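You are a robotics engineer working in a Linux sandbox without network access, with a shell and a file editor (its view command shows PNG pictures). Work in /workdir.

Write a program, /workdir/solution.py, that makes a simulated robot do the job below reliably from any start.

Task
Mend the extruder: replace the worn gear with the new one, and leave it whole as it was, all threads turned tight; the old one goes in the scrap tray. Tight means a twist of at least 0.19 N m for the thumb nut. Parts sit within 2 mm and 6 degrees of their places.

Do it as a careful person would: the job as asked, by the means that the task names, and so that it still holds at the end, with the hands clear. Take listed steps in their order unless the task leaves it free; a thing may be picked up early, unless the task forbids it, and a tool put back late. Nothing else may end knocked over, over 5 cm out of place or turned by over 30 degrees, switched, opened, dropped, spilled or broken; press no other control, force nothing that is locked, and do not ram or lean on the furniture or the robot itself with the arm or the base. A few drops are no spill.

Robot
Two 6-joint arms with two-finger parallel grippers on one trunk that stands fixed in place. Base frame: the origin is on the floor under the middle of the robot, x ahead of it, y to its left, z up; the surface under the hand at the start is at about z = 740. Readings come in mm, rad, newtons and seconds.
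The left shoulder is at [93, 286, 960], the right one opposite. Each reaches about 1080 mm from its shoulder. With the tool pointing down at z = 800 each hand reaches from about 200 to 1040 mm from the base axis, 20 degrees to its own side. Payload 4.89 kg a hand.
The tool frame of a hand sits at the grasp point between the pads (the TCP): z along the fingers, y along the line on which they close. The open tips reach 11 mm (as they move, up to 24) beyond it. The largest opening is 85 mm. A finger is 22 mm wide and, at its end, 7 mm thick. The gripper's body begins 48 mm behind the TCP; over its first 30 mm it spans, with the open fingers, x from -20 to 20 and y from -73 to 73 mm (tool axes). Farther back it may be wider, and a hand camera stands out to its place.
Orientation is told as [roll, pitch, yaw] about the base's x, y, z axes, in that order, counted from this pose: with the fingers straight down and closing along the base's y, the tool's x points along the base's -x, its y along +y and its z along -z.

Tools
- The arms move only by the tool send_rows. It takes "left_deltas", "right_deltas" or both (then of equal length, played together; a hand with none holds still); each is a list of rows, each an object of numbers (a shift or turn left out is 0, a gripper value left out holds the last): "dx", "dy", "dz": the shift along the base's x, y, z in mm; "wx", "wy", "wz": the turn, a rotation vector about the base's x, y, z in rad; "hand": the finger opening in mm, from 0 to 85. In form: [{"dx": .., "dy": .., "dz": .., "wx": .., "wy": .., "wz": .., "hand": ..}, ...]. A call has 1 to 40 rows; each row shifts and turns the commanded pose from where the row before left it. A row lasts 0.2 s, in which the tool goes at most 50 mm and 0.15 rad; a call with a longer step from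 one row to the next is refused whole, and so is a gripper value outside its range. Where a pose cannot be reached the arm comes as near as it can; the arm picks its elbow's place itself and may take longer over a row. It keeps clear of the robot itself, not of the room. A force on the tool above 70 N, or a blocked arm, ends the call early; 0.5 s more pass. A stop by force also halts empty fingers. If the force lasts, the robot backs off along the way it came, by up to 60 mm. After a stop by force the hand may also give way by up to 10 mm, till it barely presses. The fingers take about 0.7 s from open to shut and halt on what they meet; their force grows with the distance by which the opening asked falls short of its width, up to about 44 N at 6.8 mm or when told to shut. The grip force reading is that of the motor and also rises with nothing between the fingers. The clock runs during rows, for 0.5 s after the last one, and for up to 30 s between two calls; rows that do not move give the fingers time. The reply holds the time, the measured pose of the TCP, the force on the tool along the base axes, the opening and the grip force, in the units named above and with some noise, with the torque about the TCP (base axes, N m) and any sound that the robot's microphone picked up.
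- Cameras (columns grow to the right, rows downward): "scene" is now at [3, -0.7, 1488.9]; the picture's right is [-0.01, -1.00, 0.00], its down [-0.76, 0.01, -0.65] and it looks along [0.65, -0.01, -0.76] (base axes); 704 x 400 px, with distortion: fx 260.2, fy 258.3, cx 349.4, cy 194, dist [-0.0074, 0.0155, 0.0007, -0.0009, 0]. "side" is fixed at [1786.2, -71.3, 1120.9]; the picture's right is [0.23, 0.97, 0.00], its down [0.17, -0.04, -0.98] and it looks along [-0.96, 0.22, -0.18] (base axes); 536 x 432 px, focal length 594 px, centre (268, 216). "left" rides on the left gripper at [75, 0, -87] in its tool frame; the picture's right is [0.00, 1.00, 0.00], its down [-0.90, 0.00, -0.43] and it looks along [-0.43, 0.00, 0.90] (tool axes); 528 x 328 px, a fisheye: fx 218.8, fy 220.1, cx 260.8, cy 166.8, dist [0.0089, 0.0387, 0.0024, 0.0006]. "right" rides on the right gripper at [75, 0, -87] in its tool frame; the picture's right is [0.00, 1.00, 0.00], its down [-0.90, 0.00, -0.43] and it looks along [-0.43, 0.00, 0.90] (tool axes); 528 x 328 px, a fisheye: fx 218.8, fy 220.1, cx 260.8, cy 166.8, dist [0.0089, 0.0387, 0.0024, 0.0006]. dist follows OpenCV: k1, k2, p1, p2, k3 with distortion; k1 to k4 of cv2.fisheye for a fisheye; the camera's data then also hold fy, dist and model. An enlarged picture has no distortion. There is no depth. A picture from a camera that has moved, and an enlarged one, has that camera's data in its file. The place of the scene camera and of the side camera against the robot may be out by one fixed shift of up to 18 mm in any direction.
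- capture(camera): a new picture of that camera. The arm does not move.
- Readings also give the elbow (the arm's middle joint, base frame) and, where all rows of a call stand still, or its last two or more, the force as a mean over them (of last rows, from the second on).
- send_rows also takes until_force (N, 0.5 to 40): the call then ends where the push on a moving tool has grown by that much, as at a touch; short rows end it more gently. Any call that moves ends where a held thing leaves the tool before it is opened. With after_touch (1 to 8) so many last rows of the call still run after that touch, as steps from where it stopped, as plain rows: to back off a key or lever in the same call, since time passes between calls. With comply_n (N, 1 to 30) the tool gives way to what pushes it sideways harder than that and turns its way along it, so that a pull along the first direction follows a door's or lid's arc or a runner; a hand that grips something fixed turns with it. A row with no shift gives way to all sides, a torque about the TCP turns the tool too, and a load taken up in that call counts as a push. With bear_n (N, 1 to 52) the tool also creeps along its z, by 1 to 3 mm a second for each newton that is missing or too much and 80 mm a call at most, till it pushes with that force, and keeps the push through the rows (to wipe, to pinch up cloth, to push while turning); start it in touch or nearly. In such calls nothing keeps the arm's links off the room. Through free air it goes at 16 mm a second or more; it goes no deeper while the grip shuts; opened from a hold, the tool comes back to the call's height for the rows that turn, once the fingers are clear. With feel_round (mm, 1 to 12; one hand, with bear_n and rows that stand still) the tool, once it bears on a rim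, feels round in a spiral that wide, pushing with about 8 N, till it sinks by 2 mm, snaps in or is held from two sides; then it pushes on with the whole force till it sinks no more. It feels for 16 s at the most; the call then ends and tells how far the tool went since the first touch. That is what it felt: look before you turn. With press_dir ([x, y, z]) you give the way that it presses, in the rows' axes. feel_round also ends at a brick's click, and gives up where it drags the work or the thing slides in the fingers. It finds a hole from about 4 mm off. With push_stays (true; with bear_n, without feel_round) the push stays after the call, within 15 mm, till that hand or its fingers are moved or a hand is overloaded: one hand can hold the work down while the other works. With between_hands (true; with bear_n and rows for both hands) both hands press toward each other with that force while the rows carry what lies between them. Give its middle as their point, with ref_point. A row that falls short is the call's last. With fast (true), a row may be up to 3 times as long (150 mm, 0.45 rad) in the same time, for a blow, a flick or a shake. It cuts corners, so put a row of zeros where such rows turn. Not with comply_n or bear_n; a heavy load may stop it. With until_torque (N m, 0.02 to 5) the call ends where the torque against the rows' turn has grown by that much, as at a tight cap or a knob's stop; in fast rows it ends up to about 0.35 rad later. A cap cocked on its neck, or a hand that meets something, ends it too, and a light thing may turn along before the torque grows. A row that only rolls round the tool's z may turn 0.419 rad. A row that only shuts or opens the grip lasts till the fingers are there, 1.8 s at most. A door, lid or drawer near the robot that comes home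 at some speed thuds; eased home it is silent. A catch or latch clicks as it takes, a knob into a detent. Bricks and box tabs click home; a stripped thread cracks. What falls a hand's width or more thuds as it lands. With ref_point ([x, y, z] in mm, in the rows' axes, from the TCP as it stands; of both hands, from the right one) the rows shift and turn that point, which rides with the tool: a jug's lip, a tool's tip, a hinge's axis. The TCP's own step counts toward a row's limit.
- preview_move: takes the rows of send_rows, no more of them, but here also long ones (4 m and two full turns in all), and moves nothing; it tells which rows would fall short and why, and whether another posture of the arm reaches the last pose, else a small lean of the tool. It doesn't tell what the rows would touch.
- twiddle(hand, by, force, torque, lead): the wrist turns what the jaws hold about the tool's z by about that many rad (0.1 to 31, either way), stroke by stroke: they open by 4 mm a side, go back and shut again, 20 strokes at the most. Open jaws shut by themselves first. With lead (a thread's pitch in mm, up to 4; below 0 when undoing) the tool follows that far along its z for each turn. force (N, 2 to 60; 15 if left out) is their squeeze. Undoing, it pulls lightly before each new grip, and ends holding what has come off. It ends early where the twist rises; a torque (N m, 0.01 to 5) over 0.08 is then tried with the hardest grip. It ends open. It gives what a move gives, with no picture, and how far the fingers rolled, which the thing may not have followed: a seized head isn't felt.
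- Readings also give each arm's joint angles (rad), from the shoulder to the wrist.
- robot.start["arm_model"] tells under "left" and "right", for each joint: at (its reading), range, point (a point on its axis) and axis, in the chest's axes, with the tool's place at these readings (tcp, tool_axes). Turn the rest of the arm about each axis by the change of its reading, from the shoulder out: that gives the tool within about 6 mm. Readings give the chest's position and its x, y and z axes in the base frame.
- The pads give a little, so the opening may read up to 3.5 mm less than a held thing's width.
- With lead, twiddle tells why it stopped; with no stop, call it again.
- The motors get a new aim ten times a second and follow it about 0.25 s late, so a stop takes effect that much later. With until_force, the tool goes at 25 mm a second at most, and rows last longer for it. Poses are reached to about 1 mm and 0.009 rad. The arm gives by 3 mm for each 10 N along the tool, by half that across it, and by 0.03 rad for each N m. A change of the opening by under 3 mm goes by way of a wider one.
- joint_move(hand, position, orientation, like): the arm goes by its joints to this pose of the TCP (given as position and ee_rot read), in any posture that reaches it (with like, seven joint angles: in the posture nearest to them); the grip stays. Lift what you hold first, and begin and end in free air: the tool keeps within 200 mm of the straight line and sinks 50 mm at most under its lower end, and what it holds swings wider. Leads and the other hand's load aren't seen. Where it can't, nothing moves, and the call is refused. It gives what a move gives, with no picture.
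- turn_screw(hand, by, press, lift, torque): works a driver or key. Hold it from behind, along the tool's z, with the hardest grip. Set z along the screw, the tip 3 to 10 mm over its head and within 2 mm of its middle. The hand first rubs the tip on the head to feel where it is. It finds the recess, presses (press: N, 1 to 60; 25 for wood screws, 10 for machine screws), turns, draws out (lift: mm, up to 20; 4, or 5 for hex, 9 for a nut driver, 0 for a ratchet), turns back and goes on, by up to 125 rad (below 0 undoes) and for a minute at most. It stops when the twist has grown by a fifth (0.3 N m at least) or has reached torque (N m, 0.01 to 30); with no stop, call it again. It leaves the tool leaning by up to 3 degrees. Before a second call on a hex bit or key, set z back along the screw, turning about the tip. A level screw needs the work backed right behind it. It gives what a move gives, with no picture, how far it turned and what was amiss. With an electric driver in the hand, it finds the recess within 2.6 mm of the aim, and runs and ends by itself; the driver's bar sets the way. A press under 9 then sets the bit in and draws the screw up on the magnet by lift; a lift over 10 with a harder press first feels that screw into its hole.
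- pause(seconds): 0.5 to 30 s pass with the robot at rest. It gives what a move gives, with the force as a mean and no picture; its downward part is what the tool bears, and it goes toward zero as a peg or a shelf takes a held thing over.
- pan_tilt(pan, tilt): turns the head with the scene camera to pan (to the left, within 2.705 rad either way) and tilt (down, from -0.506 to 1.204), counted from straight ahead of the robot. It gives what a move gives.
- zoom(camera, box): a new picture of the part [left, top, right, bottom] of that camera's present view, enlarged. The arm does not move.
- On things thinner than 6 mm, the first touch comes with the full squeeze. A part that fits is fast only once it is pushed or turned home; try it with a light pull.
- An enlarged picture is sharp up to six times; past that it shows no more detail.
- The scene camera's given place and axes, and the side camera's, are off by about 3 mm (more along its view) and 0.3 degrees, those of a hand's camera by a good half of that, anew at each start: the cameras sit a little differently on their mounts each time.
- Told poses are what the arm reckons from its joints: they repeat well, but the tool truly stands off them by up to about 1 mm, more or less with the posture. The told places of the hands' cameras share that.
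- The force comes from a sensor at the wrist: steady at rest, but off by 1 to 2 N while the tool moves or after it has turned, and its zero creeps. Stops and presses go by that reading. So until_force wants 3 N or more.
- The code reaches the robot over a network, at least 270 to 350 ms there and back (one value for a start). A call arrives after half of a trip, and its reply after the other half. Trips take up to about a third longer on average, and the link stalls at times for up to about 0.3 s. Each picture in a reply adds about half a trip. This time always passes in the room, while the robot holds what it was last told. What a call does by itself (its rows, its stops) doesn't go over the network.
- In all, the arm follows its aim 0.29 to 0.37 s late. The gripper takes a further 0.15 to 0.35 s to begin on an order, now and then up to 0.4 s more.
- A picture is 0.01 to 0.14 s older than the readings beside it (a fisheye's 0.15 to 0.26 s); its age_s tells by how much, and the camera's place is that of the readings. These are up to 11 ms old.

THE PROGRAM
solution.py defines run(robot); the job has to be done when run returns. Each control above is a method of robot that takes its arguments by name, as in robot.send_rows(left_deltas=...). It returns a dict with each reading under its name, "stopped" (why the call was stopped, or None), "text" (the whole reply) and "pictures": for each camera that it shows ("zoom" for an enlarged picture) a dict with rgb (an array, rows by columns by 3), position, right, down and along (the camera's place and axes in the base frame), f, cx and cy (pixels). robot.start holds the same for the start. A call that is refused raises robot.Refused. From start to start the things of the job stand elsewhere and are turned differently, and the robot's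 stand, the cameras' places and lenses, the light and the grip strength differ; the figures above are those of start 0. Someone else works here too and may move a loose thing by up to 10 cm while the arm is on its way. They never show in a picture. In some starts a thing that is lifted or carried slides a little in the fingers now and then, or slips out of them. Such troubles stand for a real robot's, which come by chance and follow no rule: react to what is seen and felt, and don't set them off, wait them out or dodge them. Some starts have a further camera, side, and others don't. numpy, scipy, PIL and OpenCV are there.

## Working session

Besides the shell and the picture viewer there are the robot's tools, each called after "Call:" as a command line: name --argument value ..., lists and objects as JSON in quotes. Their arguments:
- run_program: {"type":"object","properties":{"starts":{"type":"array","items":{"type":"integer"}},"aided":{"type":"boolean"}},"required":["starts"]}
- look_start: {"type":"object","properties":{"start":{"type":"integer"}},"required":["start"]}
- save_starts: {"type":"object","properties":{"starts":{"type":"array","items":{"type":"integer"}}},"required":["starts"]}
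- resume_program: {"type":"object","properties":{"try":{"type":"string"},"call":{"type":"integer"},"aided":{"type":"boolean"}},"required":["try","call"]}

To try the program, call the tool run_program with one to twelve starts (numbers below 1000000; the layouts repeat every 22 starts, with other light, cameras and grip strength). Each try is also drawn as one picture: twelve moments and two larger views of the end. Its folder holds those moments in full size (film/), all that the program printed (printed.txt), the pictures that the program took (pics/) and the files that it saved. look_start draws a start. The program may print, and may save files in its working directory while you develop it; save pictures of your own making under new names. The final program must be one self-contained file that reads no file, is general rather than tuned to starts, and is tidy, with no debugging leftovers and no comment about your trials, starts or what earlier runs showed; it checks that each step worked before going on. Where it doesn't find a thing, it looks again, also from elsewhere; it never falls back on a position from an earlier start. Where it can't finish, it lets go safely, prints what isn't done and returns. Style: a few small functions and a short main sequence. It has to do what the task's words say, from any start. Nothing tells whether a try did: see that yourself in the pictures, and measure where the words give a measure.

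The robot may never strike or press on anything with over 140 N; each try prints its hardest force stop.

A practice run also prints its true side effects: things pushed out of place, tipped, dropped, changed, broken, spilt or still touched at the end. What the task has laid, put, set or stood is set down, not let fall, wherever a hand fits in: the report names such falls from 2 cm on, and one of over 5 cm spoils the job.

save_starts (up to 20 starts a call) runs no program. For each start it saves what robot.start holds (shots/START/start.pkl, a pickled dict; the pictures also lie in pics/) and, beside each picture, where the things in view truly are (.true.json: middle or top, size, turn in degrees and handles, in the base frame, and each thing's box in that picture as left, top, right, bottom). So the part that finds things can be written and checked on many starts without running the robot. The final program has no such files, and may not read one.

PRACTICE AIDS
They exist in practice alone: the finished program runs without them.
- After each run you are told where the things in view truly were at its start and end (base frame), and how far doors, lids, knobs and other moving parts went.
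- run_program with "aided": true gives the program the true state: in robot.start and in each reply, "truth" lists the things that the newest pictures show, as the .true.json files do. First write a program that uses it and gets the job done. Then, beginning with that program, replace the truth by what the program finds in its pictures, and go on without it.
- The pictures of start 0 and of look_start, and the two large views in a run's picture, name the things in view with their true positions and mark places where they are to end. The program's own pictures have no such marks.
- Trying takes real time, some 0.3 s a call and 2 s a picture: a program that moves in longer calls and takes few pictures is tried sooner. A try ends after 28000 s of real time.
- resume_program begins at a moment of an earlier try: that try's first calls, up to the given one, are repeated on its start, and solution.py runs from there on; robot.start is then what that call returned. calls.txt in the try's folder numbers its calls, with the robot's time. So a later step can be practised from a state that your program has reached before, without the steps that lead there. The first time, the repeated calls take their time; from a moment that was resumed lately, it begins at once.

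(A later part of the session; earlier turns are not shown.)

Call:
run_program --starts '[140,154,157,159,160,163,164,165,171,175]' --aided true

```text
start 140: the program ran to its end; ended at 882 s after 346 calls; force stops 0; side effects: none; picture: runs/019_start140/film.png
truly, at the start (base frame, mm): new gear middle [631.0, 240.0, 749.0], turned -43.0 degrees; extruder cover middle [831.0, 180.0, 804.0], turned 135.0 degrees; thumb nut middle [861.0, 150.0, 817.0], turned 135.0 degrees; thumb nut middle [800.0, 211.0, 817.0], turned 135.0 degrees; scrap top [878.0, 31.0, 744.0], turned 13.0 degrees; leaflet middle [601.0, -58.0, 873.0], turned 132.0 degrees; spare part holder middle [583.0, 187.0, 750.0], turned 135.0 degrees
truly, at the end (base frame, mm): new gear middle [831.0, 180.0, 787.0], turned -137.0 degrees; extruder cover middle [831.0, 180.0, 804.0], turned 135.0 degrees; thumb nut middle [861.0, 150.0, 817.0], turned -118.0 degrees; thumb nut middle [800.0, 211.0, 817.0], turned 168.0 degrees; worn gear middle [880.0, 31.0, 753.0], turned 73.0 degrees; scrap top [878.0, 31.0, 744.0], turned 13.0 degrees; green cloth middle [487.0, -629.0, 903.0], its own corners [[723.0, -645.0, 905.0], [482.0, -403.0, 903.0], [262.0, -610.0, 905.0], [503.0, -853.0, 903.0]], 100% lying open; spare part holder middle [583.0, 187.0, 750.0], turned 135.0 degrees
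666 near thumb nut: the arm fell short of its aim
673 near thumb nut: the arm fell short of its aim
875 The extruder is mended.

start 154: the program ran to its end; ended at 830 s after 333 calls; force stops 0; side effects: none; picture: runs/019_start154/film.png
truly, at the start (base frame, mm): new gear middle [501.0, 188.0, 749.0], turned -66.0 degrees; extruder cover middle [795.0, 145.0, 804.0], turned 135.0 degrees; thumb nut middle [826.0, 115.0, 817.0], turned 135.0 degrees; thumb nut middle [765.0, 175.0, 817.0], turned 135.0 degrees; worn gear middle [795.0, 145.0, 787.0], turned 135.0 degrees; scrap top [715.0, 43.0, 744.0], turned 33.0 degrees; leaflet middle [537.0, -56.0, 873.0], turned 137.0 degrees; scrap tray middle [715.0, 43.0, 751.0], turned 33.0 degrees; spare part holder middle [548.0, 152.0, 750.0], turned 135.0 degrees
truly, at the end (base frame, mm): new gear middle [795.0, 145.0, 787.0], turned 48.0 degrees; extruder cover middle [796.0, 145.0, 804.0], turned 135.0 degrees; thumb nut middle [826.0, 115.0, 817.0], turned -159.0 degrees; thumb nut middle [765.0, 175.0, 817.0], turned -32.0 degrees; worn gear middle [715.0, 44.0, 753.0], turned 82.0 degrees; scrap top [715.0, 43.0, 744.0], turned 33.0 degrees; green cloth middle [452.0, -664.0, 903.0], its own corners [[688.0, -681.0, 905.0], [446.0, -438.0, 903.0], [227.0, -645.0, 905.0], [468.0, -888.0, 903.0]], 100% lying open; spare part holder middle [548.0, 152.0, 750.0], turned 135.0 degrees
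823 The extruder is mended.

start 157: the program ran to its end; ended at 589 s after 258 calls; force stops 0; side effects: none; picture: runs/019_start157/film.png
truly, at the start (base frame, mm): new gear middle [649.0, -59.0, 758.0], turned -12.0 degrees; extruder cover middle [704.0, -53.0, 804.0], turned -135.0 degrees; thumb nut middle [734.0, -23.0, 817.0], turned -135.0 degrees; thumb nut middle [673.0, -83.0, 817.0], turned -135.0 degrees; worn gear middle [704.0, -53.0, 787.0], turned -135.0 degrees; scrap top [839.0, 45.0, 744.0], turned 151.0 degrees; spare part holder middle [697.0, -301.0, 750.0], turned -135.0 degrees; leaflet middle [915.0, -283.0, 873.0], turned -133.0 degrees
truly, at the end (base frame, mm): new gear middle [649.0, -59.0, 758.0], turned -12.0 degrees; extruder cover middle [495.0, -159.0, 745.0], turned 140.0 degrees; thumb nut middle [599.0, -157.0, 747.0], turned 15.0 degrees; thumb nut middle [607.0, 9.0, 747.0], turned 26.0 degrees; worn gear middle [838.0, 45.0, 753.0], turned -107.0 degrees; scrap top [839.0, 45.0, 744.0], turned 151.0 degrees; spare part holder middle [697.0, -301.0, 750.0], turned -135.0 degrees
298 new gear: the fingers met something beside it
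313 new gear: it is no longer where it was
343 new gear: it is no longer where it was
374 new gear: it is no longer where it was
404 new gear: it is no longer where it was
433 new gear: it is no longer where it was
446 new gear: it is no longer where it was
460 new gear: it is no longer where it was
474 new gear: it is no longer where it was
488 new gear: it is no longer where it was
503 new gear: it is no longer where it was
517 new gear: it is no longer where it was
531 new gear: it is no longer where it was
546 new gear: it is no longer where it was
560 new gear: it is no longer where it was
575 new gear: it is no longer where it was
582 Stopped, because a step went wrong too often. Not done: put on the new

start 159: the program ran to its end; ended at 791 s after 330 calls; force stops 0; side effects: none; picture: runs/019_start159/film.png
truly, at the start (base frame, mm): new gear middle [738.0, -60.0, 749.0], turned -33.0 degrees; extruder cover middle [831.0, 39.0, 804.0], turned 135.0 degrees; thumb nut middle [861.0, 8.0, 817.0], turned 135.0 degrees; thumb nut middle [800.0, 69.0, 817.0], turned 135.0 degrees; worn gear middle [831.0, 39.0, 787.0], turned 135.0 degrees; scrap top [866.0, -132.0, 744.0], turned 105.0 degrees; leaflet middle [603.0, -187.0, 873.0], turned 135.0 degrees; spare part holder middle [583.0, 46.0, 750.0], turned 135.0 degrees
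truly, at the end (base frame, mm): new gear middle [831.0, 39.0, 787.0], turned -98.0 degrees; extruder cover middle [831.0, 39.0, 804.0], turned 135.0 degrees; thumb nut middle [861.0, 8.0, 817.0], turned -77.0 degrees; thumb nut middle [800.0, 69.0, 817.0], turned -5.0 degrees; worn gear middle [864.0, -132.0, 753.0], turned 64.0 degrees; scrap top [866.0, -132.0, 744.0], turned 105.0 degrees; leaflet middle [603.0, -187.0, 873.0], turned 135.0 degrees; green cloth middle [487.0, -770.0, 903.0], its own corners [[723.0, -787.0, 905.0], [482.0, -544.0, 903.0], [262.0, -751.0, 905.0], [503.0, -994.0, 903.0]], 100% lying open
784 The extruder is mended.

start 160: the program ran to its end; ended at 678 s after 289 calls; force stops 0; side effects: none; picture: runs/019_start160/film.png
truly, at the start (base frame, mm): new gear middle [457.0, 41.0, 749.0], turned 122.0 degrees; extruder cover middle [760.0, 39.0, 804.0], turned 135.0 degrees; thumb nut middle [791.0, 8.0, 817.0], turned 135.0 degrees; thumb nut middle [730.0, 69.0, 817.0], turned 135.0 degrees; worn gear middle [760.0, 39.0, 787.0], turned 135.0 degrees; scrap top [706.0, -88.0, 744.0], turned 124.0 degrees; leaflet middle [524.0, -197.0, 873.0], turned 135.0 degrees; spare part holder middle [513.0, 46.0, 750.0], turned 135.0 degrees; scrap tray middle [706.0, -88.0, 751.0], turned 124.0 degrees; contour slice middle [875.0, -331.0, 745.0], turned 135.0 degrees
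truly, at the end (base frame, mm): new gear middle [760.0, 39.0, 787.0], turned -68.0 degrees; extruder cover middle [760.0, 38.0, 804.0], turned 135.0 degrees; thumb nut middle [791.0, 8.0, 817.0], turned -39.0 degrees; thumb nut middle [730.0, 69.0, 817.0], turned -41.0 degrees; worn gear middle [706.0, -88.0, 753.0], turned 73.0 degrees; scrap top [706.0, -88.0, 744.0], turned 124.0 degrees; leaflet middle [524.0, -197.0, 873.0], turned 135.0 degrees; green cloth middle [416.0, -770.0, 903.0], its own corners [[652.0, -787.0, 905.0], [411.0, -544.0, 903.0], [191.0, -751.0, 905.0], [433.0, -994.0, 903.0]], 100% lying open
671 The extruder is mended.

start 163: the program ran to its end; ended at 846 s after 354 calls; force stops 0; side effects: none; picture: runs/019_start163/film.png
truly, at the start (base frame, mm): new gear middle [729.0, 57.0, 749.0], turned 165.0 degrees; extruder cover middle [795.0, 74.0, 804.0], turned 135.0 degrees; thumb nut middle [826.0, 44.0, 817.0], turned 135.0 degrees; thumb nut middle [765.0, 105.0, 817.0], turned 135.0 degrees; worn gear middle [795.0, 74.0, 787.0], turned 135.0 degrees; scrap top [774.0, -84.0, 744.0], turned -32.0 degrees; leaflet middle [543.0, -138.0, 873.0], turned 137.0 degrees; spare part holder middle [548.0, 81.0, 750.0], turned 135.0 degrees; scrap tray middle [774.0, -84.0, 751.0], turned -32.0 degrees
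truly, at the end (base frame, mm): new gear middle [795.0, 74.0, 787.0], turned 124.0 degrees; extruder cover middle [796.0, 74.0, 804.0], turned 135.0 degrees; thumb nut middle [826.0, 44.0, 817.0], turned -70.0 degrees; thumb nut middle [765.0, 105.0, 817.0], turned -48.0 degrees; worn gear middle [773.0, -85.0, 753.0], turned 55.0 degrees; scrap top [775.0, -85.0, 744.0], turned -32.0 degrees; green cloth middle [452.0, -735.0, 903.0], its own corners [[688.0, -752.0, 905.0], [446.0, -509.0, 903.0], [227.0, -716.0, 905.0], [468.0, -959.0, 903.0]], 100% lying open; leaflet middle [543.0, -138.0, 873.0], turned 137.0 degrees
370 new gear: the fingers met something beside it
486 cover: stopped in row 12 (left hand): the held thing left the tool; th
839 The extruder is mended.

start 164: the program ran to its end; ended at 908 s after 323 calls; force stops 0; side effects: none; picture: runs/019_start164/film.png
truly, at the start (base frame, mm): new gear middle [706.0, -32.0, 749.0], turned -77.0 degrees; extruder cover middle [831.0, -32.0, 804.0], turned 135.0 degrees; thumb nut middle [861.0, -62.0, 817.0], turned 135.0 degrees; thumb nut middle [800.0, -1.0, 817.0], turned 135.0 degrees; worn gear middle [831.0, -32.0, 787.0], turned 135.0 degrees; scrap top [805.0, -195.0, 744.0], turned 136.0 degrees; leaflet middle [600.0, -264.0, 873.0], turned 134.0 degrees; spare part holder middle [583.0, -25.0, 750.0], turned 135.0 degrees; scrap tray middle [805.0, -195.0, 751.0], turned 136.0 degrees; contour slice middle [946.0, -401.0, 745.0], turned 135.0 degrees
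truly, at the end (base frame, mm): new gear middle [831.0, -32.0, 787.0], turned 44.0 degrees; extruder cover middle [831.0, -32.0, 804.0], turned 135.0 degrees; thumb nut middle [861.0, -62.0, 817.0], turned -139.0 degrees; thumb nut middle [800.0, -1.0, 817.0], turned -77.0 degrees; worn gear middle [806.0, -196.0, 753.0], turned 58.0 degrees; scrap top [805.0, -195.0, 744.0], turned 136.0 degrees; leaflet middle [600.0, -264.0, 873.0], turned 134.0 degrees
901 The extruder is mended.

start 165: the program ran to its end; ended at 724 s after 311 calls; force stops 0; side effects: ex nut1 on the floor; picture: runs/019_start165/film.png
truly, at the start (base frame, mm): new gear middle [548.0, 193.0, 749.0], turned -29.0 degrees; extruder cover middle [866.0, 145.0, 804.0], turned 135.0 degrees; thumb nut middle [897.0, 115.0, 817.0], turned 135.0 degrees; thumb nut middle [836.0, 175.0, 817.0], turned 135.0 degrees; worn gear middle [866.0, 145.0, 787.0], turned 135.0 degrees; scrap top [936.0, -58.0, 744.0], turned -162.0 degrees; leaflet middle [639.0, -84.0, 873.0], turned 136.0 degrees; spare part holder middle [619.0, 152.0, 750.0], turned 135.0 degrees
truly, at the end (base frame, mm): new gear middle [866.0, 145.0, 787.0], turned 171.0 degrees; extruder cover middle [866.0, 145.0, 804.0], turned 135.0 degrees; thumb nut middle [148.0, 11.0, 13.0], turned -162.0 degrees; thumb nut middle [785.0, 61.0, 747.0], turned -74.0 degrees; worn gear middle [937.0, -58.0, 753.0], turned 73.0 degrees; scrap top [936.0, -58.0, 744.0], turned -162.0 degrees; green cloth middle [522.0, -664.0, 903.0], its own corners [[758.0, -681.0, 905.0], [517.0, -438.0, 903.0], [297.0, -645.0, 905.0], [539.0, -888.0, 903.0]], 100% lying open
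722 Stopped, because the far thumb nut was not found. Not done: put on the

start 171: the program ran to its end; ended at 741 s after 305 calls; force stops 0; side effects: none; picture: runs/019_start171/film.png
truly, at the start (base frame, mm): new gear middle [589.0, -16.0, 749.0], turned 166.0 degrees; extruder cover middle [795.0, 74.0, 804.0], turned 135.0 degrees; thumb nut middle [826.0, 44.0, 817.0], turned 135.0 degrees; thumb nut middle [765.0, 105.0, 817.0], turned 135.0 degrees; worn gear middle [795.0, 74.0, 787.0], turned 135.0 degrees; scrap top [761.0, -75.0, 744.0], turned 58.0 degrees; leaflet middle [560.0, -162.0, 873.0], turned 135.0 degrees; scrap tray middle [761.0, -75.0, 751.0], turned 58.0 degrees; spare part holder middle [548.0, 81.0, 750.0], turned 135.0 degrees; contour slice middle [911.0, -295.0, 745.0], turned 135.0 degrees; contour slice middle [966.0, -241.0, 745.0], turned 135.0 degrees
truly, at the end (base frame, mm): new gear middle [796.0, 74.0, 787.0], turned -16.0 degrees; extruder cover middle [796.0, 74.0, 804.0], turned 135.0 degrees; thumb nut middle [826.0, 44.0, 817.0], turned 49.0 degrees; thumb nut middle [765.0, 105.0, 817.0], turned -33.0 degrees; worn gear middle [759.0, -74.0, 753.0], turned 61.0 degrees; scrap top [761.0, -75.0, 744.0], turned 58.0 degrees; green cloth middle [452.0, -735.0, 903.0], its own corners [[688.0, -752.0, 905.0], [446.0, -509.0, 903.0], [227.0, -716.0, 905.0], [468.0, -959.0, 903.0]], 100% lying open; leaflet middle [560.0, -162.0, 873.0], turned 135.0 degrees
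734 The extruder is mended.

start 175: the program ran to its end; ended at 956 s after 378 calls; force stops 0; side effects: none; picture: runs/019_start175/film.png
truly, at the start (base frame, mm): new gear middle [858.0, 275.0, 749.0], turned 52.0 degrees; extruder cover middle [902.0, 180.0, 804.0], turned 135.0 degrees; thumb nut middle [932.0, 150.0, 817.0], turned 135.0 degrees; thumb nut middle [871.0, 211.0, 817.0], turned 135.0 degrees; worn gear middle [902.0, 180.0, 787.0], turned 135.0 degrees; scrap top [851.0, 70.0, 744.0], turned 46.0 degrees; leaflet middle [722.0, -111.0, 873.0], turned 133.0 degrees; spare part holder middle [654.0, 187.0, 750.0], turned 135.0 degrees
truly, at the end (base frame, mm): new gear middle [902.0, 180.0, 787.0], turned 169.0 degrees; extruder cover middle [902.0, 180.0, 804.0], turned 135.0 degrees; thumb nut middle [932.0, 150.0, 817.0], turned -132.0 degrees; thumb nut middle [871.0, 211.0, 817.0], turned 81.0 degrees; worn gear middle [851.0, 71.0, 753.0], turned 75.0 degrees; scrap top [851.0, 70.0, 744.0], turned 46.0 degrees; green cloth middle [558.0, -629.0, 903.0], its own corners [[794.0, -645.0, 905.0], [553.0, -403.0, 903.0], [333.0, -610.0, 905.0], [574.0, -853.0, 903.0]], 100% lying open
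495 far thumb nut: the arm fell short of its aim
730 near thumb nut: the arm fell short of its aim
736 near thumb nut: the arm fell short of its aim
742 near thumb nut: the arm fell short of its aim
950 The extruder is mended.
```

```bash
cd /workdir; ls; ls dev; cat dev/build.sh; wc -l dev/p*.py; ls runs | tail -30
```

```text
dev
pics
runs
shots
solution.py
start0
base.py
build.sh
cls.py
cls2.py
ed.py
ev.py
harness.py
leaf.py
lg.py
meas.py
mont.py
mv.py
p1_vision.py
p2_hand.py
p3_job.py
pstat.py
py
qstat.py
rematch.py
sol.py
tab.py
tv.py
wr.py
x_drop.py
x_torque.py
#!/bin/bash
cd /workdir
cat dev/p1_vision.py dev/p2_hand.py dev/p3_job.py > dev/sol.py
if [ "$1" = final ]; then cp dev/sol.py solution.py; else cat dev/sol.py dev/harness.py $1 > solution.py; fi
python -c "import solution" && wc -l dev/sol.py
  369 dev/p1_vision.py
  176 dev/p2_hand.py
  658 dev/p3_job.py
   24 dev/pstat.py
 1227 total
016_start6
017_start112
017_start115
017_start117
017_start119
017_start120
017_start122
017_start123
017_start124
017_start125
017_start127
018_start135
018_start140
018_start141
018_start142
018_start143
018_start145
018_start148
018_start149
018_start152
019_start140
019_start154
019_start157
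019_start159
019_start160
019_start163
019_start164
019_start165
019_start171
019_start175
```

```bash
cd /workdir; cat dev/p1_vision.py
```

```text
"""Replace the worn drive gear of the extruder.

Lengths are in mm, angles in rad. A pose is a 4 x 4 matrix in the base frame. A hand's
frame has its origin at the TCP, x away from the camera, y along the closing line, z up.
An aim is a hand's pose as [x, y, z, yaw, pitch, roll], its yaw telling how the wrist is wound.
"""
from contextlib import suppress
from dataclasses import dataclass
from itertools import product

import cv2
import numpy as np
from scipy.spatial.transform import Rotation

BENCH = 740.0
UP = np.array([0.0, 0.0, 1.0])
ALL_ROUND = tuple(np.arange(36) * np.pi / 18)


class Mishap(Exception):
    """A try at a step went wrong; the step can be begun again."""


class Unfinished(Exception):
    """A step cannot be completed."""


# ---------------------------------------------------------------- geometry

def pose_of(position, yaw=0.0, pitch=0.0, roll=0.0):
    pose = np.eye(4)
    pose[:3, :3] = Rotation.from_euler("xyz", [roll, pitch, yaw]).as_matrix()
    pose[:3, 3] = position
    return pose


def pose_at(aim):
    return pose_of(aim[:3], *aim[3:])


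def raised(aim, by):
    return aim + by * np.eye(6)[2]


def to_base(pose, points):
    return np.asarray(points) @ pose[:3, :3].T + pose[:3, 3]


def to_local(pose, points):
    return (np.asarray(points) - pose[:3, 3]) @ pose[:3, :3]


def nudged(pose, change):
    """The pose shifted by change[:3] and turned about its origin by change[3:]."""
    moved = pose.copy()
    moved[:3, 3] += change[:3]
    moved[:3, :3] = Rotation.from_rotvec(change[3:]).as_matrix() @ pose[:3, :3]
    return moved


def at_height(point, z):
    return np.array([point[0], point[1], z], float)


def heading(vector):
    return np.arctan2(vector[1], vector[0])


def wrap(angle, period=2 * np.pi):
    return (angle + period / 2) % period - period / 2


def apart(a, b):
    """Distance between two points as seen from above."""
    return np.hypot(a[0] - b[0], a[1] - b[1])


def unit(vectors):
    return vectors / (np.linalg.norm(vectors, axis=-1, keepdims=True) + 1e-12)


# ---------------------------------------------------------------- shapes

def rounded_outline(x, half_x, half_y, radius, count):
    """Evenly spaced points of a rounded rectangle about (x, 0), with their tangents."""
    angles = (np.arange(241) + 0.5) * np.pi / 120
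    ring = np.c_[np.cos(angles), np.sin(angles), 0 * angles]
    line = radius * ring + np.sign(ring) * [half_x - radius, half_y - radius, 0] + [x, 0, 0]
    way = np.r_[0, np.cumsum(np.linalg.norm(np.diff(line, axis=0), axis=1))]
    stops = np.linspace(0, way[-1], count, endpoint=False)
    points = np.stack([np.interp(stops, way, column) for column in line.T], 1)
    return points, unit(np.roll(points, -1, 0) - np.roll(points, 1, 0))


class Shape:
    """A solid made of prisms (x, half length, half width, corner radius, foot, top), with
    further visible circles (x, radius, z) such as the mouths of bores. Teeth, if it has
    any, run along the wall of the first prism."""

    def __init__(self, prisms, circles=(), toothed=False):
        self.prisms = prisms
        self.radius = max(abs(x) + r + np.hypot(a - r, b - r) for x, a, b, r, _, _ in prisms)
        self.foot = min(prism[4] for prism in prisms)
        self.top = max(prism[5] for prism in prisms)
        self.area = 3.5 * prisms[0][1] * prisms[0][2]
        self.round = all(prism[1] == prism[3] for prism in prisms)
        self.walls = [rounded_outline(*prism[:4], 97) for prism in prisms]
        rims = [(points + z * UP, tangents)
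                for (points, tangents), prism in zip(self.walls, prisms) for z in prism[4:]]
        for x, radius, z in circles:
            points, tangents = rounded_outline(x, radius, radius, radius, 97)
            rims.append((points + z * UP, tangents))
        self.points = np.vstack([points for points, _ in rims])
        self.tangents = np.vstack([tangents for _, tangents in rims])
        heights = np.linspace(*prisms[0][4:], 6)[1:-1] if toothed else []
        self.teeth = np.reshape([self.walls[0][0] + z * UP for z in heights], (-1, 3))

    def contains(self, points, margin=-0.05):
        inside = np.zeros(points.shape[:-1], bool)
        for x, half_x, half_y, radius, foot, top in self.prisms:
            dx = np.maximum(np.abs(points[..., 0] - x) - half_x + radius, 0)
            dy = np.maximum(np.abs(points[..., 1]) - half_y + radius, 0)
            inside |= ((np.hypot(dx, dy) < radius + margin)
                       & (points[..., 2] > foot - margin) & (points[..., 2] < top + margin))
        return inside

    def edges(self, pose, eye, with_teeth=False):
        """Points and tangents, in the base frame, of the edges that show from eye. Points that
        fall together in the picture count once."""
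        eye = to_local(pose, eye)
        points, tangents = [self.points], [self.tangents]
        if with_teeth:
            points.append(self.teeth)
            tangents.append(0 * self.teeth + UP)
        for (wall, along), prism in zip(self.walls, self.prisms):
            facing = np.cross(eye - wall, along)[:, 2] > 0
            heights = np.arange(prism[4] + 0.5, prism[5], self.radius / 20)
            for point in wall[facing != np.roll(facing, 1)]:
                points.append(point + np.outer(heights, UP))
                tangents.append(np.tile(UP, (len(heights), 1)))
        points, tangents = np.vstack(points), np.vstack(tangents)
        sight = unit(eye - points)
        hidden = self.contains(points + np.geomspace(0.4, 50, 14)[:, None, None] * sight).any(0)
        cells = np.rint(sight[~hidden] * np.linalg.norm(eye) / 0.6) @ [1, 1e4, 1e8]
        shown = np.flatnonzero(~hidden)[np.unique(cells, return_index=True)[1]]
        return to_base(pose, points[shown]), tangents[shown] @ pose[:3, :3].T

    def lowest(self, pose):
        return to_base(pose, self.points)[:, 2].min()


def disc(radius, foot, top, x=0.0):
    return x, radius, radius, radius, foot, top


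STUDS = (-43.0, 43.0)
NUT = Shape([disc(12.7, -3, 7), disc(8, -7, -3)], [(0, 3.5, -7), (0, 3.5, 7)])
GEAR = Shape([disc(9.7, -8, 1), disc(8, 1, 8.2), disc(7.6, -9, -8)],
             [(0, 2.85, -9), (0, 2.85, 9), (0, 7.25, 9)], toothed=True)
COVER = Shape([(0, 54, 19, 10, -5.5, 5.5)], [(0, 6.4, 5.5)] + [(x, 3.35, 5.5) for x in STUDS])
TRAY = Shape([(0, 55, 42.5, 8, 8, 11), (0, 50, 37.5, 8, -11, -7)])
CLOSED = Shape(COVER.prisms + [disc(12.7, 9.5, 19.5, x) for x in STUDS],
               [(0, 6.4, 5.5)] + [(x, 3.5, 19.5) for x in STUDS])
BODY = Shape([(0, 75, 45, 1, -64.5, -55.5), (0, 53, 23.5, 1, -55.5, -26.5)])
EXTRUDER = Shape(BODY.prisms + [(0, 56, 19, 10, -26.5, 5.5)] + CLOSED.prisms[1:])


# ---------------------------------------------------------------- pictures

def project(picture, points):
    """Pixel (column, row) at which each point shows."""
    rays = np.asarray(points, float) - picture["position"]
    x, y, z = (rays @ picture[axis] for axis in ("right", "down", "along"))
    k = picture.get("dist", np.zeros(4))
    across = np.hypot(x, y) + 1e-9
    if picture.get("model") == "fisheye":
        t = np.arctan2(across, z)
        spread = t * (1 + k[0] * t**2 + k[1] * t**4 + k[2] * t**6 + k[3] * t**8)
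    else:
        t = across / np.maximum(z, 1e-3)
        spread = t * (1 + k[0] * np.minimum(t, 2)**2 + k[1] * np.minimum(t, 2)**4)
    column = picture["cx"] + picture["f"] * spread * x / across
    row = picture["cy"] + picture.get("fy", picture["f"]) * spread * y / across
    return np.stack([column, row], -1) - 0.5


def along_sight(picture, points, z):
    """Where the lines of sight through the points meet the level z."""
    rays = np.asarray(points, float) - picture["position"]
    return picture["position"] + rays * (z - picture["position"][2]) / rays[..., 2:]


def sample(image, pixels, border=cv2.BORDER_REPLICATE):
    pixels = np.clip(pixels, -9, 9999).astype(np.float32)
    return cv2.remap(image, pixels[..., 0], pixels[..., 1], cv2.INTER_LINEAR, borderMode=border)


def level_grid(centre, reach, cell):
    """Points of a level square about centre: x grows with the column, y with the row."""
    steps = cell * np.arange(-int(reach / cell), int(reach / cell) + 1)
    x, y = np.meshgrid(steps, steps)
    return np.dstack([x, y, 0 * x]) + centre


def shades(picture):
    """The picture on a scale on which contrast depends little on the light."""
    if "shades" not in picture:
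        rgb = cv2.GaussianBlur(picture["rgb"].astype(np.float32), (0, 0), 0.8)
        picture["shades"] = np.log(rgb + np.float32(0.3 * rgb.mean() + 1))
    return picture["shades"]


def edge_field(picture, grid):
    """Edge directions on the grid, as the cosine and sine of twice the normal's angle."""
    view = cv2.GaussianBlur(sample(shades(picture), project(picture, grid)), (0, 0), 1.0)
    gy, gx = np.gradient(view, axis=(0, 1))
    field = np.dstack([(gx * gx - gy * gy).mean(2), (2 * gx * gy).mean(2)])
    power = (gx * gx + gy * gy).mean(2)
    return field / (0.5 * power + 0.5 * cv2.GaussianBlur(power, (0, 0), 2.0) + 2e-4)[..., None]


def best_matches(picture, shape, poses, reach):
    """Slide each pose about on its level. Returns (score, pose) where each matches best."""
    centre = poses[0][:3, 3]
    pixel = np.linalg.norm(centre - picture["position"]) / picture["f"]
    cell = max(0.25 + shape.radius / 80, 0.7 * pixel)
    size = int((shape.radius + 2 * shape.top) / cell)
    field = edge_field(picture, level_grid(centre, size * cell + reach, cell))
    matches = []
    for pose in poses:
        points, tangents = shape.edges(pose, picture["position"], with_teeth=True)
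        flat = along_sight(picture, points, centre[2])
        twice = 2 * heading((along_sight(picture, points + tangents, centre[2]) - flat).T)
        cells = np.clip(np.rint((flat - centre) / cell).astype(int) + size, 0, 2 * size)
        stencil = np.zeros((2 * size + 1, 2 * size + 1, 2), np.float32)
        np.add.at(stencil, (cells[:, 1], cells[:, 0]), -np.c_[np.cos(twice), np.sin(twice)])
        scores = cv2.matchTemplate(field, stencil, cv2.TM_CCORR) / len(points)
        _, score, _, spot = cv2.minMaxLoc(scores)
        shift = cell * (np.array(spot) - len(scores) // 2)
        matches.append((score, nudged(pose, np.r_[shift, 0, 0, 0, 0])))
    return sorted(matches, key=lambda match: -match[0])


def nearest_edges(picture, pixels, normals, window):
    """For each pixel, how far along its normal an edge lies, and how distinct it is (0 to 1)."""
    steps = np.arange(-np.ceil(2 * window), np.ceil(2 * window) + 0.1, 0.25)
    line = pixels[:, None] + steps[:, None] * normals[:, None]
    across = normals[:, None, ::-1] * [1, -1]
    slope, sideways = (np.linalg.norm(sample(shades(picture), line + way)
                                      - sample(shades(picture), line - way), axis=2)
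                       for way in (normals[:, None], across))
    crest = (slope >= np.roll(slope, 1, 1)) & (slope >= np.roll(slope, -1, 1)) & (slope > sideways)
    crest[:, [0, -1]] = False
    best = (crest * np.sqrt(slope) * np.exp(-0.5 * (steps / window)**2)).argmax(1)
    strength = (crest * slope)[np.arange(len(best)), best]
    return steps[best], strength**2 / (strength**2 + 0.07**2)


def refine(picture, shape, pose, freedom):
    """Fit the shape's edges to the picture. freedom is the doubt about each of the three
    shifts and turns. Returns the pose, and the share of the edges that the picture shows
    in the direction in which it shows fewest."""
    pixel = np.linalg.norm(pose[:3, 3] - picture["position"]) / picture["f"]
    freedom = np.asarray(freedom, float)
    change = np.zeros(6)
    for window in (1.2, 0.9, 0.6, 0.45, 0.35, 0.35):
        window *= max(1 / pixel, 3.0, shape.radius / 40 / pixel)
        points, tangents = shape.edges(pose, picture["position"])
        pixels = project(picture, points)
        normals = unit(project(picture, points + 0.1 * tangents) - pixels)[:, ::-1] * [1, -1]
        gaps, distinct = nearest_edges(picture, pixels, normals, window)
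        motions = [*np.eye(3), *(np.cross(axis, points - pose[:3, 3]) for axis in np.eye(3))]
        slopes = np.stack([((project(picture, points + 1e-3 * motion) - pixels) * normals).sum(1)
                           for motion in motions], 1) * freedom / 1e-3
        weighted = slopes.T * distinct / (window**2 + gaps**2)
        step = np.linalg.solve(weighted @ slopes + np.eye(6), weighted @ gaps - change)
        change += step
        pose = nudged(pose, step * freedom)
    facing = (normals @ [np.cos(ALL_ROUND), np.sin(ALL_ROUND)])**2
    return pose, np.min((distinct * (np.abs(gaps) < 1.2 * window)) @ facing / facing.sum(0))


def match(picture, shape, poses, reach, freedom):
    """The best fit of the shape within reach of any of the poses, and its quality."""
    fits = [(score, *refine(picture, shape, pose, freedom))
            for score, pose in best_matches(picture, shape, poses, reach)[:3]]
    score, pose, shown = max(fits, key=lambda fit: fit[0] + fit[2])
    return pose, (score + shown) / 2


def attitudes(shape, ground, tilt=0):
    """The poses in which the shape rests on a point of the ground, tilted by so many degrees."""
    poses = [pose_of(ground, yaw, np.radians(tilt)) for yaw in ALL_ROUND]
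    if not shape.round:
        poses += [nudged(pose, [0, 0, 0, 0, 0, turn]) for pose in poses for turn in (-0.06, 0.06)]
    elif tilt % 180 == 0:
        poses = poses[:1]
    rise = ground[2] - shape.lowest(poses[0])
    return [nudged(pose, [0, 0, rise, 0, 0, 0]) for pose in poses]


def enlarge(robot, camera, view, point, radius):
    """A new picture of what lies within radius of the point in the camera's present view."""
    size = np.array(view["rgb"].shape[1::-1])
    half = radius * view["f"] / np.linalg.norm(point - view["position"])
    half = int(np.clip(1.15 * half, size[0] / 12, size[1] / 2 - 1))
    middle = np.clip(project(view, point), half, size - half).astype(int)
    box = np.r_[middle - half, middle + half].tolist()
    return robot.zoom(camera=camera, box=box)["pictures"]["zoom"]


# ---------------------------------------------------------------- colours

# Lowest and highest hue (degrees), saturation and value, where bare bench has (44, 0.3, 1).
WOOD = (33, 0.2, 0.55), (58, 0.5, 1.3)
BRASS = (28, 0.55, 0.15), (58, 1, 9)
ORANGE = (12, 0.45, 0.4), (33, 1, 9)
RED = (-25, 0.3, 0.2), (12, 1, 9)
STEEL = (-180, 0, 0.15), (180, 0.42, 9)
DARK = (-180, 0, 0.01), (180, 1, 0.42)


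class Plan:
    """A picture laid out as the view from above on a square about a point."""
    CELL = 2.0

    def __init__(self, picture, centre, reach):
        self.grid = level_grid(centre, reach, self.CELL)
        rgb = sample(picture["rgb"], project(picture, self.grid), cv2.BORDER_CONSTANT)
        rgb = cv2.GaussianBlur(rgb.astype(np.float32), (0, 0), 0.8)
        blueness = rgb[..., 2] / (rgb[..., :2].min(2) + 1)
        paleness = rgb[..., 1] * (blueness > 0.55) * (blueness < 0.94)
        wood = np.median(rgb[paleness >= 0.85 * np.percentile(paleness, 97)], 0) + 1
        self.hsv = cv2.cvtColor(rgb / wood * np.float32([1, 0.92, 0.7]), cv2.COLOR_RGB2HSV)
        self.hsv[..., 0] = wrap(self.hsv[..., 0], 360)
        self.bench = self.bare_bench()

    def coloured(self, colour):
        return ((self.hsv >= colour[0]) & (self.hsv <= colour[1])).all(2).astype(np.uint8)

    def bare_bench(self):
        """The largest even stretch of wood, with its specks and scratches."""
        value = cv2.medianBlur(self.hsv[..., 2], 5)
        even = cv2.morphologyEx(value, cv2.MORPH_GRADIENT, brush(2)) < 0.2 * value
        wood = cv2.morphologyEx(self.coloured(WOOD) * even, cv2.MORPH_OPEN, brush(2))
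        labels = cv2.connectedComponents(wood)[1]
        largest = np.bincount(labels.ravel(), (wood * value**4).ravel()).argmax()
        return cv2.morphologyEx(wood * (labels == largest), cv2.MORPH_CLOSE, brush(4))

    def patches(self, colour, area):
        """Middles of the patches of a colour that are about that large, each with the share
        of bare bench around it."""
        mask = cv2.morphologyEx(self.coloured(colour) * (1 - self.bench), cv2.MORPH_CLOSE, brush(2))
        mask = cv2.morphologyEx(mask, cv2.MORPH_OPEN, brush(2))
        count, labels, stats, _ = cv2.connectedComponentsWithStats(mask)
        for label in range(1, count):
            if 0.25 < stats[label, cv2.CC_STAT_AREA] * self.CELL**2 / area < 3.5:
                patch = np.uint8(labels == label)
                around = cv2.dilate(patch, brush(16)) > cv2.dilate(patch, brush(6))
                yield self.grid[patch > 0].mean(0), self.bench[around].mean()

    def taken(self, points):
        """For each point, from 0 over bare bench to 1 over anything else."""
        cells = (points - self.grid[0, 0])[None, :, :2] / self.CELL
        return 1 - sample(255 * self.bench, cells)[0] / 255


def brush(radius):
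    return cv2.getStructuringElement(cv2.MORPH_ELLIPSE, (2 * radius + 1, 2 * radius + 1))
```

```bash
cd /workdir; cat dev/p2_hand.py
```

```text
# ---------------------------------------------------------------- the hand

TRAVEL = BENCH + 128
FREE_DEPTH = 195.0
LEANS = (0.0, -0.12, -0.24, -0.36, -0.5)
ROW_KEYS = ("dx", "dy", "dz", "wx", "wy", "wz")


def rows_between(start, end, step):
    """Rows that lead from one aim to another. An upright hand that only rolls does so faster."""
    change, turn = end - start, 0.145
    upright = np.abs([start[4:], end[4:]]).max() < 0.02
    if upright and abs(change[3]) > 0.3 and apart(start, end) < 3 and abs(change[2] / change[3]) < 0.4:
        centred = np.r_[end[:2], start[2:4], end[4:]]
        if not np.allclose(centred, start):
            return rows_between(start, centred, step) + rows_between(centred, end, step)
        turn = 0.41
    count = int(max(np.linalg.norm(change[:3]) / step, np.abs(change[3:]).sum() / turn)) + 1
    turns = Rotation.from_euler("ZYX", np.linspace(start[3:], end[3:], count + 1))
    return [dict(zip(ROW_KEYS, np.r_[change[:3] / count, rotation].round(6).tolist()))
            for rotation in (turns[1:] * turns[:-1].inv()).as_rotvec()]


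def hand_points(opening):
    """Points on the finger tips (the first twelve), fingers, camera and wrist."""
    gap = opening / 2
    rings = [(11, gap, -23), (11, gap + 7, -23), (11, gap + 12, 0), (18, gap + 25, 25),
             (20, 60, 48), (37, 70, 78), (45, 45, 150), (60, 60, 242)]
    points = [(x * i, y * j, z) for x, y, z in rings for i in (-1, 0, 1) for j in (-1, 1)]
    return np.array(points + [(x, y, 65) for x in (-60, -80, -100) for y in (-25, 0, 25)])


def carried(camera, pose):
    """The place and axes of a camera after a change of frame."""
    axes = {axis: pose[:3, :3] @ camera[axis] for axis in ("right", "down", "along")}
    return axes | {"position": to_base(pose, camera["position"])}


class Hand:
    """One arm with its gripper and camera. station is the pose of the place on the bench where
    it works, with y toward the bench's back."""

    def __init__(self, robot, side, station):
        self.robot, self.side, self.station = robot, side, station
        self.sign = 1 if side == "left" else -1
        self.reply = robot.start
        self.base = np.add(robot.start["chest position"], robot.start["arm_model"][side]["point"][0])
        self.aim = self.measured()
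        self.camera = carried(robot.start["pictures"][side], np.linalg.inv(self.pose))
        self.opening = 85.0
        self.load = self.gripped_at = None

    def read(self, name):
        return np.array(self.reply[f"{self.side}_{name}"], float)

    def measured(self):
        aim = np.r_[self.read("position"), self.read("ee_rot")[::-1]]
        aim[3] = self.wound(aim, aim[3])
        return aim

    @property
    def pose(self):
        return pose_at(self.measured())

    def bearing(self, point):
        """The heading of the arm when its wrist is over the point."""
        return heading(point[:3] - self.base) + self.sign * np.arcsin(134 / apart(point, self.base))

    def wound(self, point, yaw):
        return self.bearing(point) + wrap(yaw - self.bearing(point))

    def wrist_joints(self, aim):
        """The three joints of the wrist, from the hand to the end of the forearm."""
        pose = pose_at(aim)
        first = to_base(pose, 242 * UP)
        across = pose_of(first, self.bearing(first))[:3, 1]
        second = first - 100 * unit(np.cross(across, pose[:3, 2]))
        return np.array([first, second, second + self.sign * 134 * across])

    def reaches(self, aim):
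        """Whether the arm is long enough, its wrist in range and its forearm well off the bench."""
        first, second, third = self.wrist_joints(aim)
        twist = heading((first - second) @ pose_at(aim)[:3, :3])
        return (np.linalg.norm(third - self.base) < 815.5 and abs(twist) < 2.95
                and third[2] > BENCH + 140)

    def trespass(self, aim):
        """How far the hand or wrist gets into the room of the boards that lean at the back."""
        slope = self.station[:3, 1] - 0.45 * UP
        fingers = to_base(pose_at(aim), hand_points(40)) @ slope
        wrist = self.wrist_joints(aim) @ slope + 70
        return max(np.r_[fingers, wrist].max() - self.station[:3, 3] @ slope - FREE_DEPTH, 0)

    def effort(self, aim):
        return 0.1 * abs(aim[3] - self.bearing(aim)) + 2 * abs(aim[4]) + self.trespass(aim) / 8

    def overhead(self, aim):
        """The aim at travelling height or above, drawn in as far as the arm needs."""
        aim = raised(aim, max(TRAVEL - aim[2], 0))
        while not self.reaches(aim) and apart(aim, self.base) > 800:
            aim[:2] += 3 * unit(self.base[:2] - aim[:2])
        aim[:2] -= self.trespass(aim) * self.station[:2, 1]
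        return aim

    def move(self, *aims, opening=None, step=45, rests=0, tied=False, **options):
        """Set the fingers, then go through the aims. Returns whether a touch ended the move.
        A hand that is tied to something fixed stands off its aim, so its pose is no guide."""
        rows = []
        if opening is not None:
            self.opening = float(min(opening, 85))
            rows.append({"hand": self.opening})
        for aim in aims:
            rows += rows_between(self.aim, aim, step) + [{}] * rests
            self.aim = aim.copy()
        for first in range(0, len(rows), 40):
            self.reply = self.robot.send_rows(**{f"{self.side}_deltas": rows[first:first + 40]},
                                              **options)
            if self.reply["stopped"]:
                break
        stopped = self.reply["stopped"]
        error = self.measured() - self.aim
        if stopped or not tied:
            sure = bool(stopped) | (np.abs(error) > [0.85] * 3 + [0.012] * 3)
            self.aim += np.where(sure, 1, 0.35) * error
        if stopped and not ("until_force" in options and "force on the tool" in stopped):
            raise Mishap(stopped)
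        if not stopped and np.abs(error[:3]).max() > 8:
            raise Mishap("the arm fell short of its aim")
        return bool(stopped)

    def travel(self, aim):
        """Go to the aim, over the top of everything on the bench and never leaning far on the way."""
        way = [self.aim]
        if apart(aim, self.aim) > 8 or np.abs(aim - self.aim)[3:].max() > 0.1:
            ends = [self.aim, np.r_[self.aim[:4], min(self.aim[4], 0.1), 0],
                    np.r_[aim[:4], min(aim[4], 0.1), 0], aim]
            lifted = raised(self.aim, np.clip(TRAVEL - self.aim[2], 0, 25))
            for stop in [lifted, *map(self.overhead, ends)]:
                if all((np.abs(stop - other) > [2] * 3 + [0.05] * 3).any() for other in (way[-1], aim)):
                    way.append(stop)
        self.move(*way[1:], aim, rests=2)

    def hover(self, point, twist=0.0, height=TRAVEL):
        """Go over the point, leaning no more than needed."""
        aims = [np.r_[point[:2], height, self.bearing(point) + twist, lean, 0] for lean in LEANS]
        self.travel(self.overhead(next(filter(self.reaches, aims), aims[-1 if twist == 0 else 0])))

    def retire(self):
        """Go up and out to the arm's own side."""
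        rest = at_height(self.base + [420, 0, 0], 1100)
        high = self.overhead(raised(self.aim, rest[2] - self.aim[2]))
        self.move(self.overhead(self.aim), high, np.r_[rest, 0, 0, 0])

    def holds(self):
        """Whether the load is still between the fingers."""
        if self.load is not None:
            self.move(opening=self.opening)
            if self.read("grip_width") < self.opening + 2:
                self.load = None
        return self.load is not None

    def capture(self):
        picture = self.robot.capture(camera=self.side)["pictures"][self.side]
        return picture | carried(self.camera, self.pose)

    def look(self, point, radius):
        place = carried(self.camera, self.pose)
        view = self.robot.start["pictures"][self.side] | place
        return enlarge(self.robot, self.side, view, point, radius) | place

    def feel_in(self):
        """Feel round for the pin or hole under the held part, and press the part down."""
        self.reply = self.robot.send_rows(**{f"{self.side}_deltas": [{}] * 3}, bear_n=10, feel_round=4)
        self.aim = self.measured()
```

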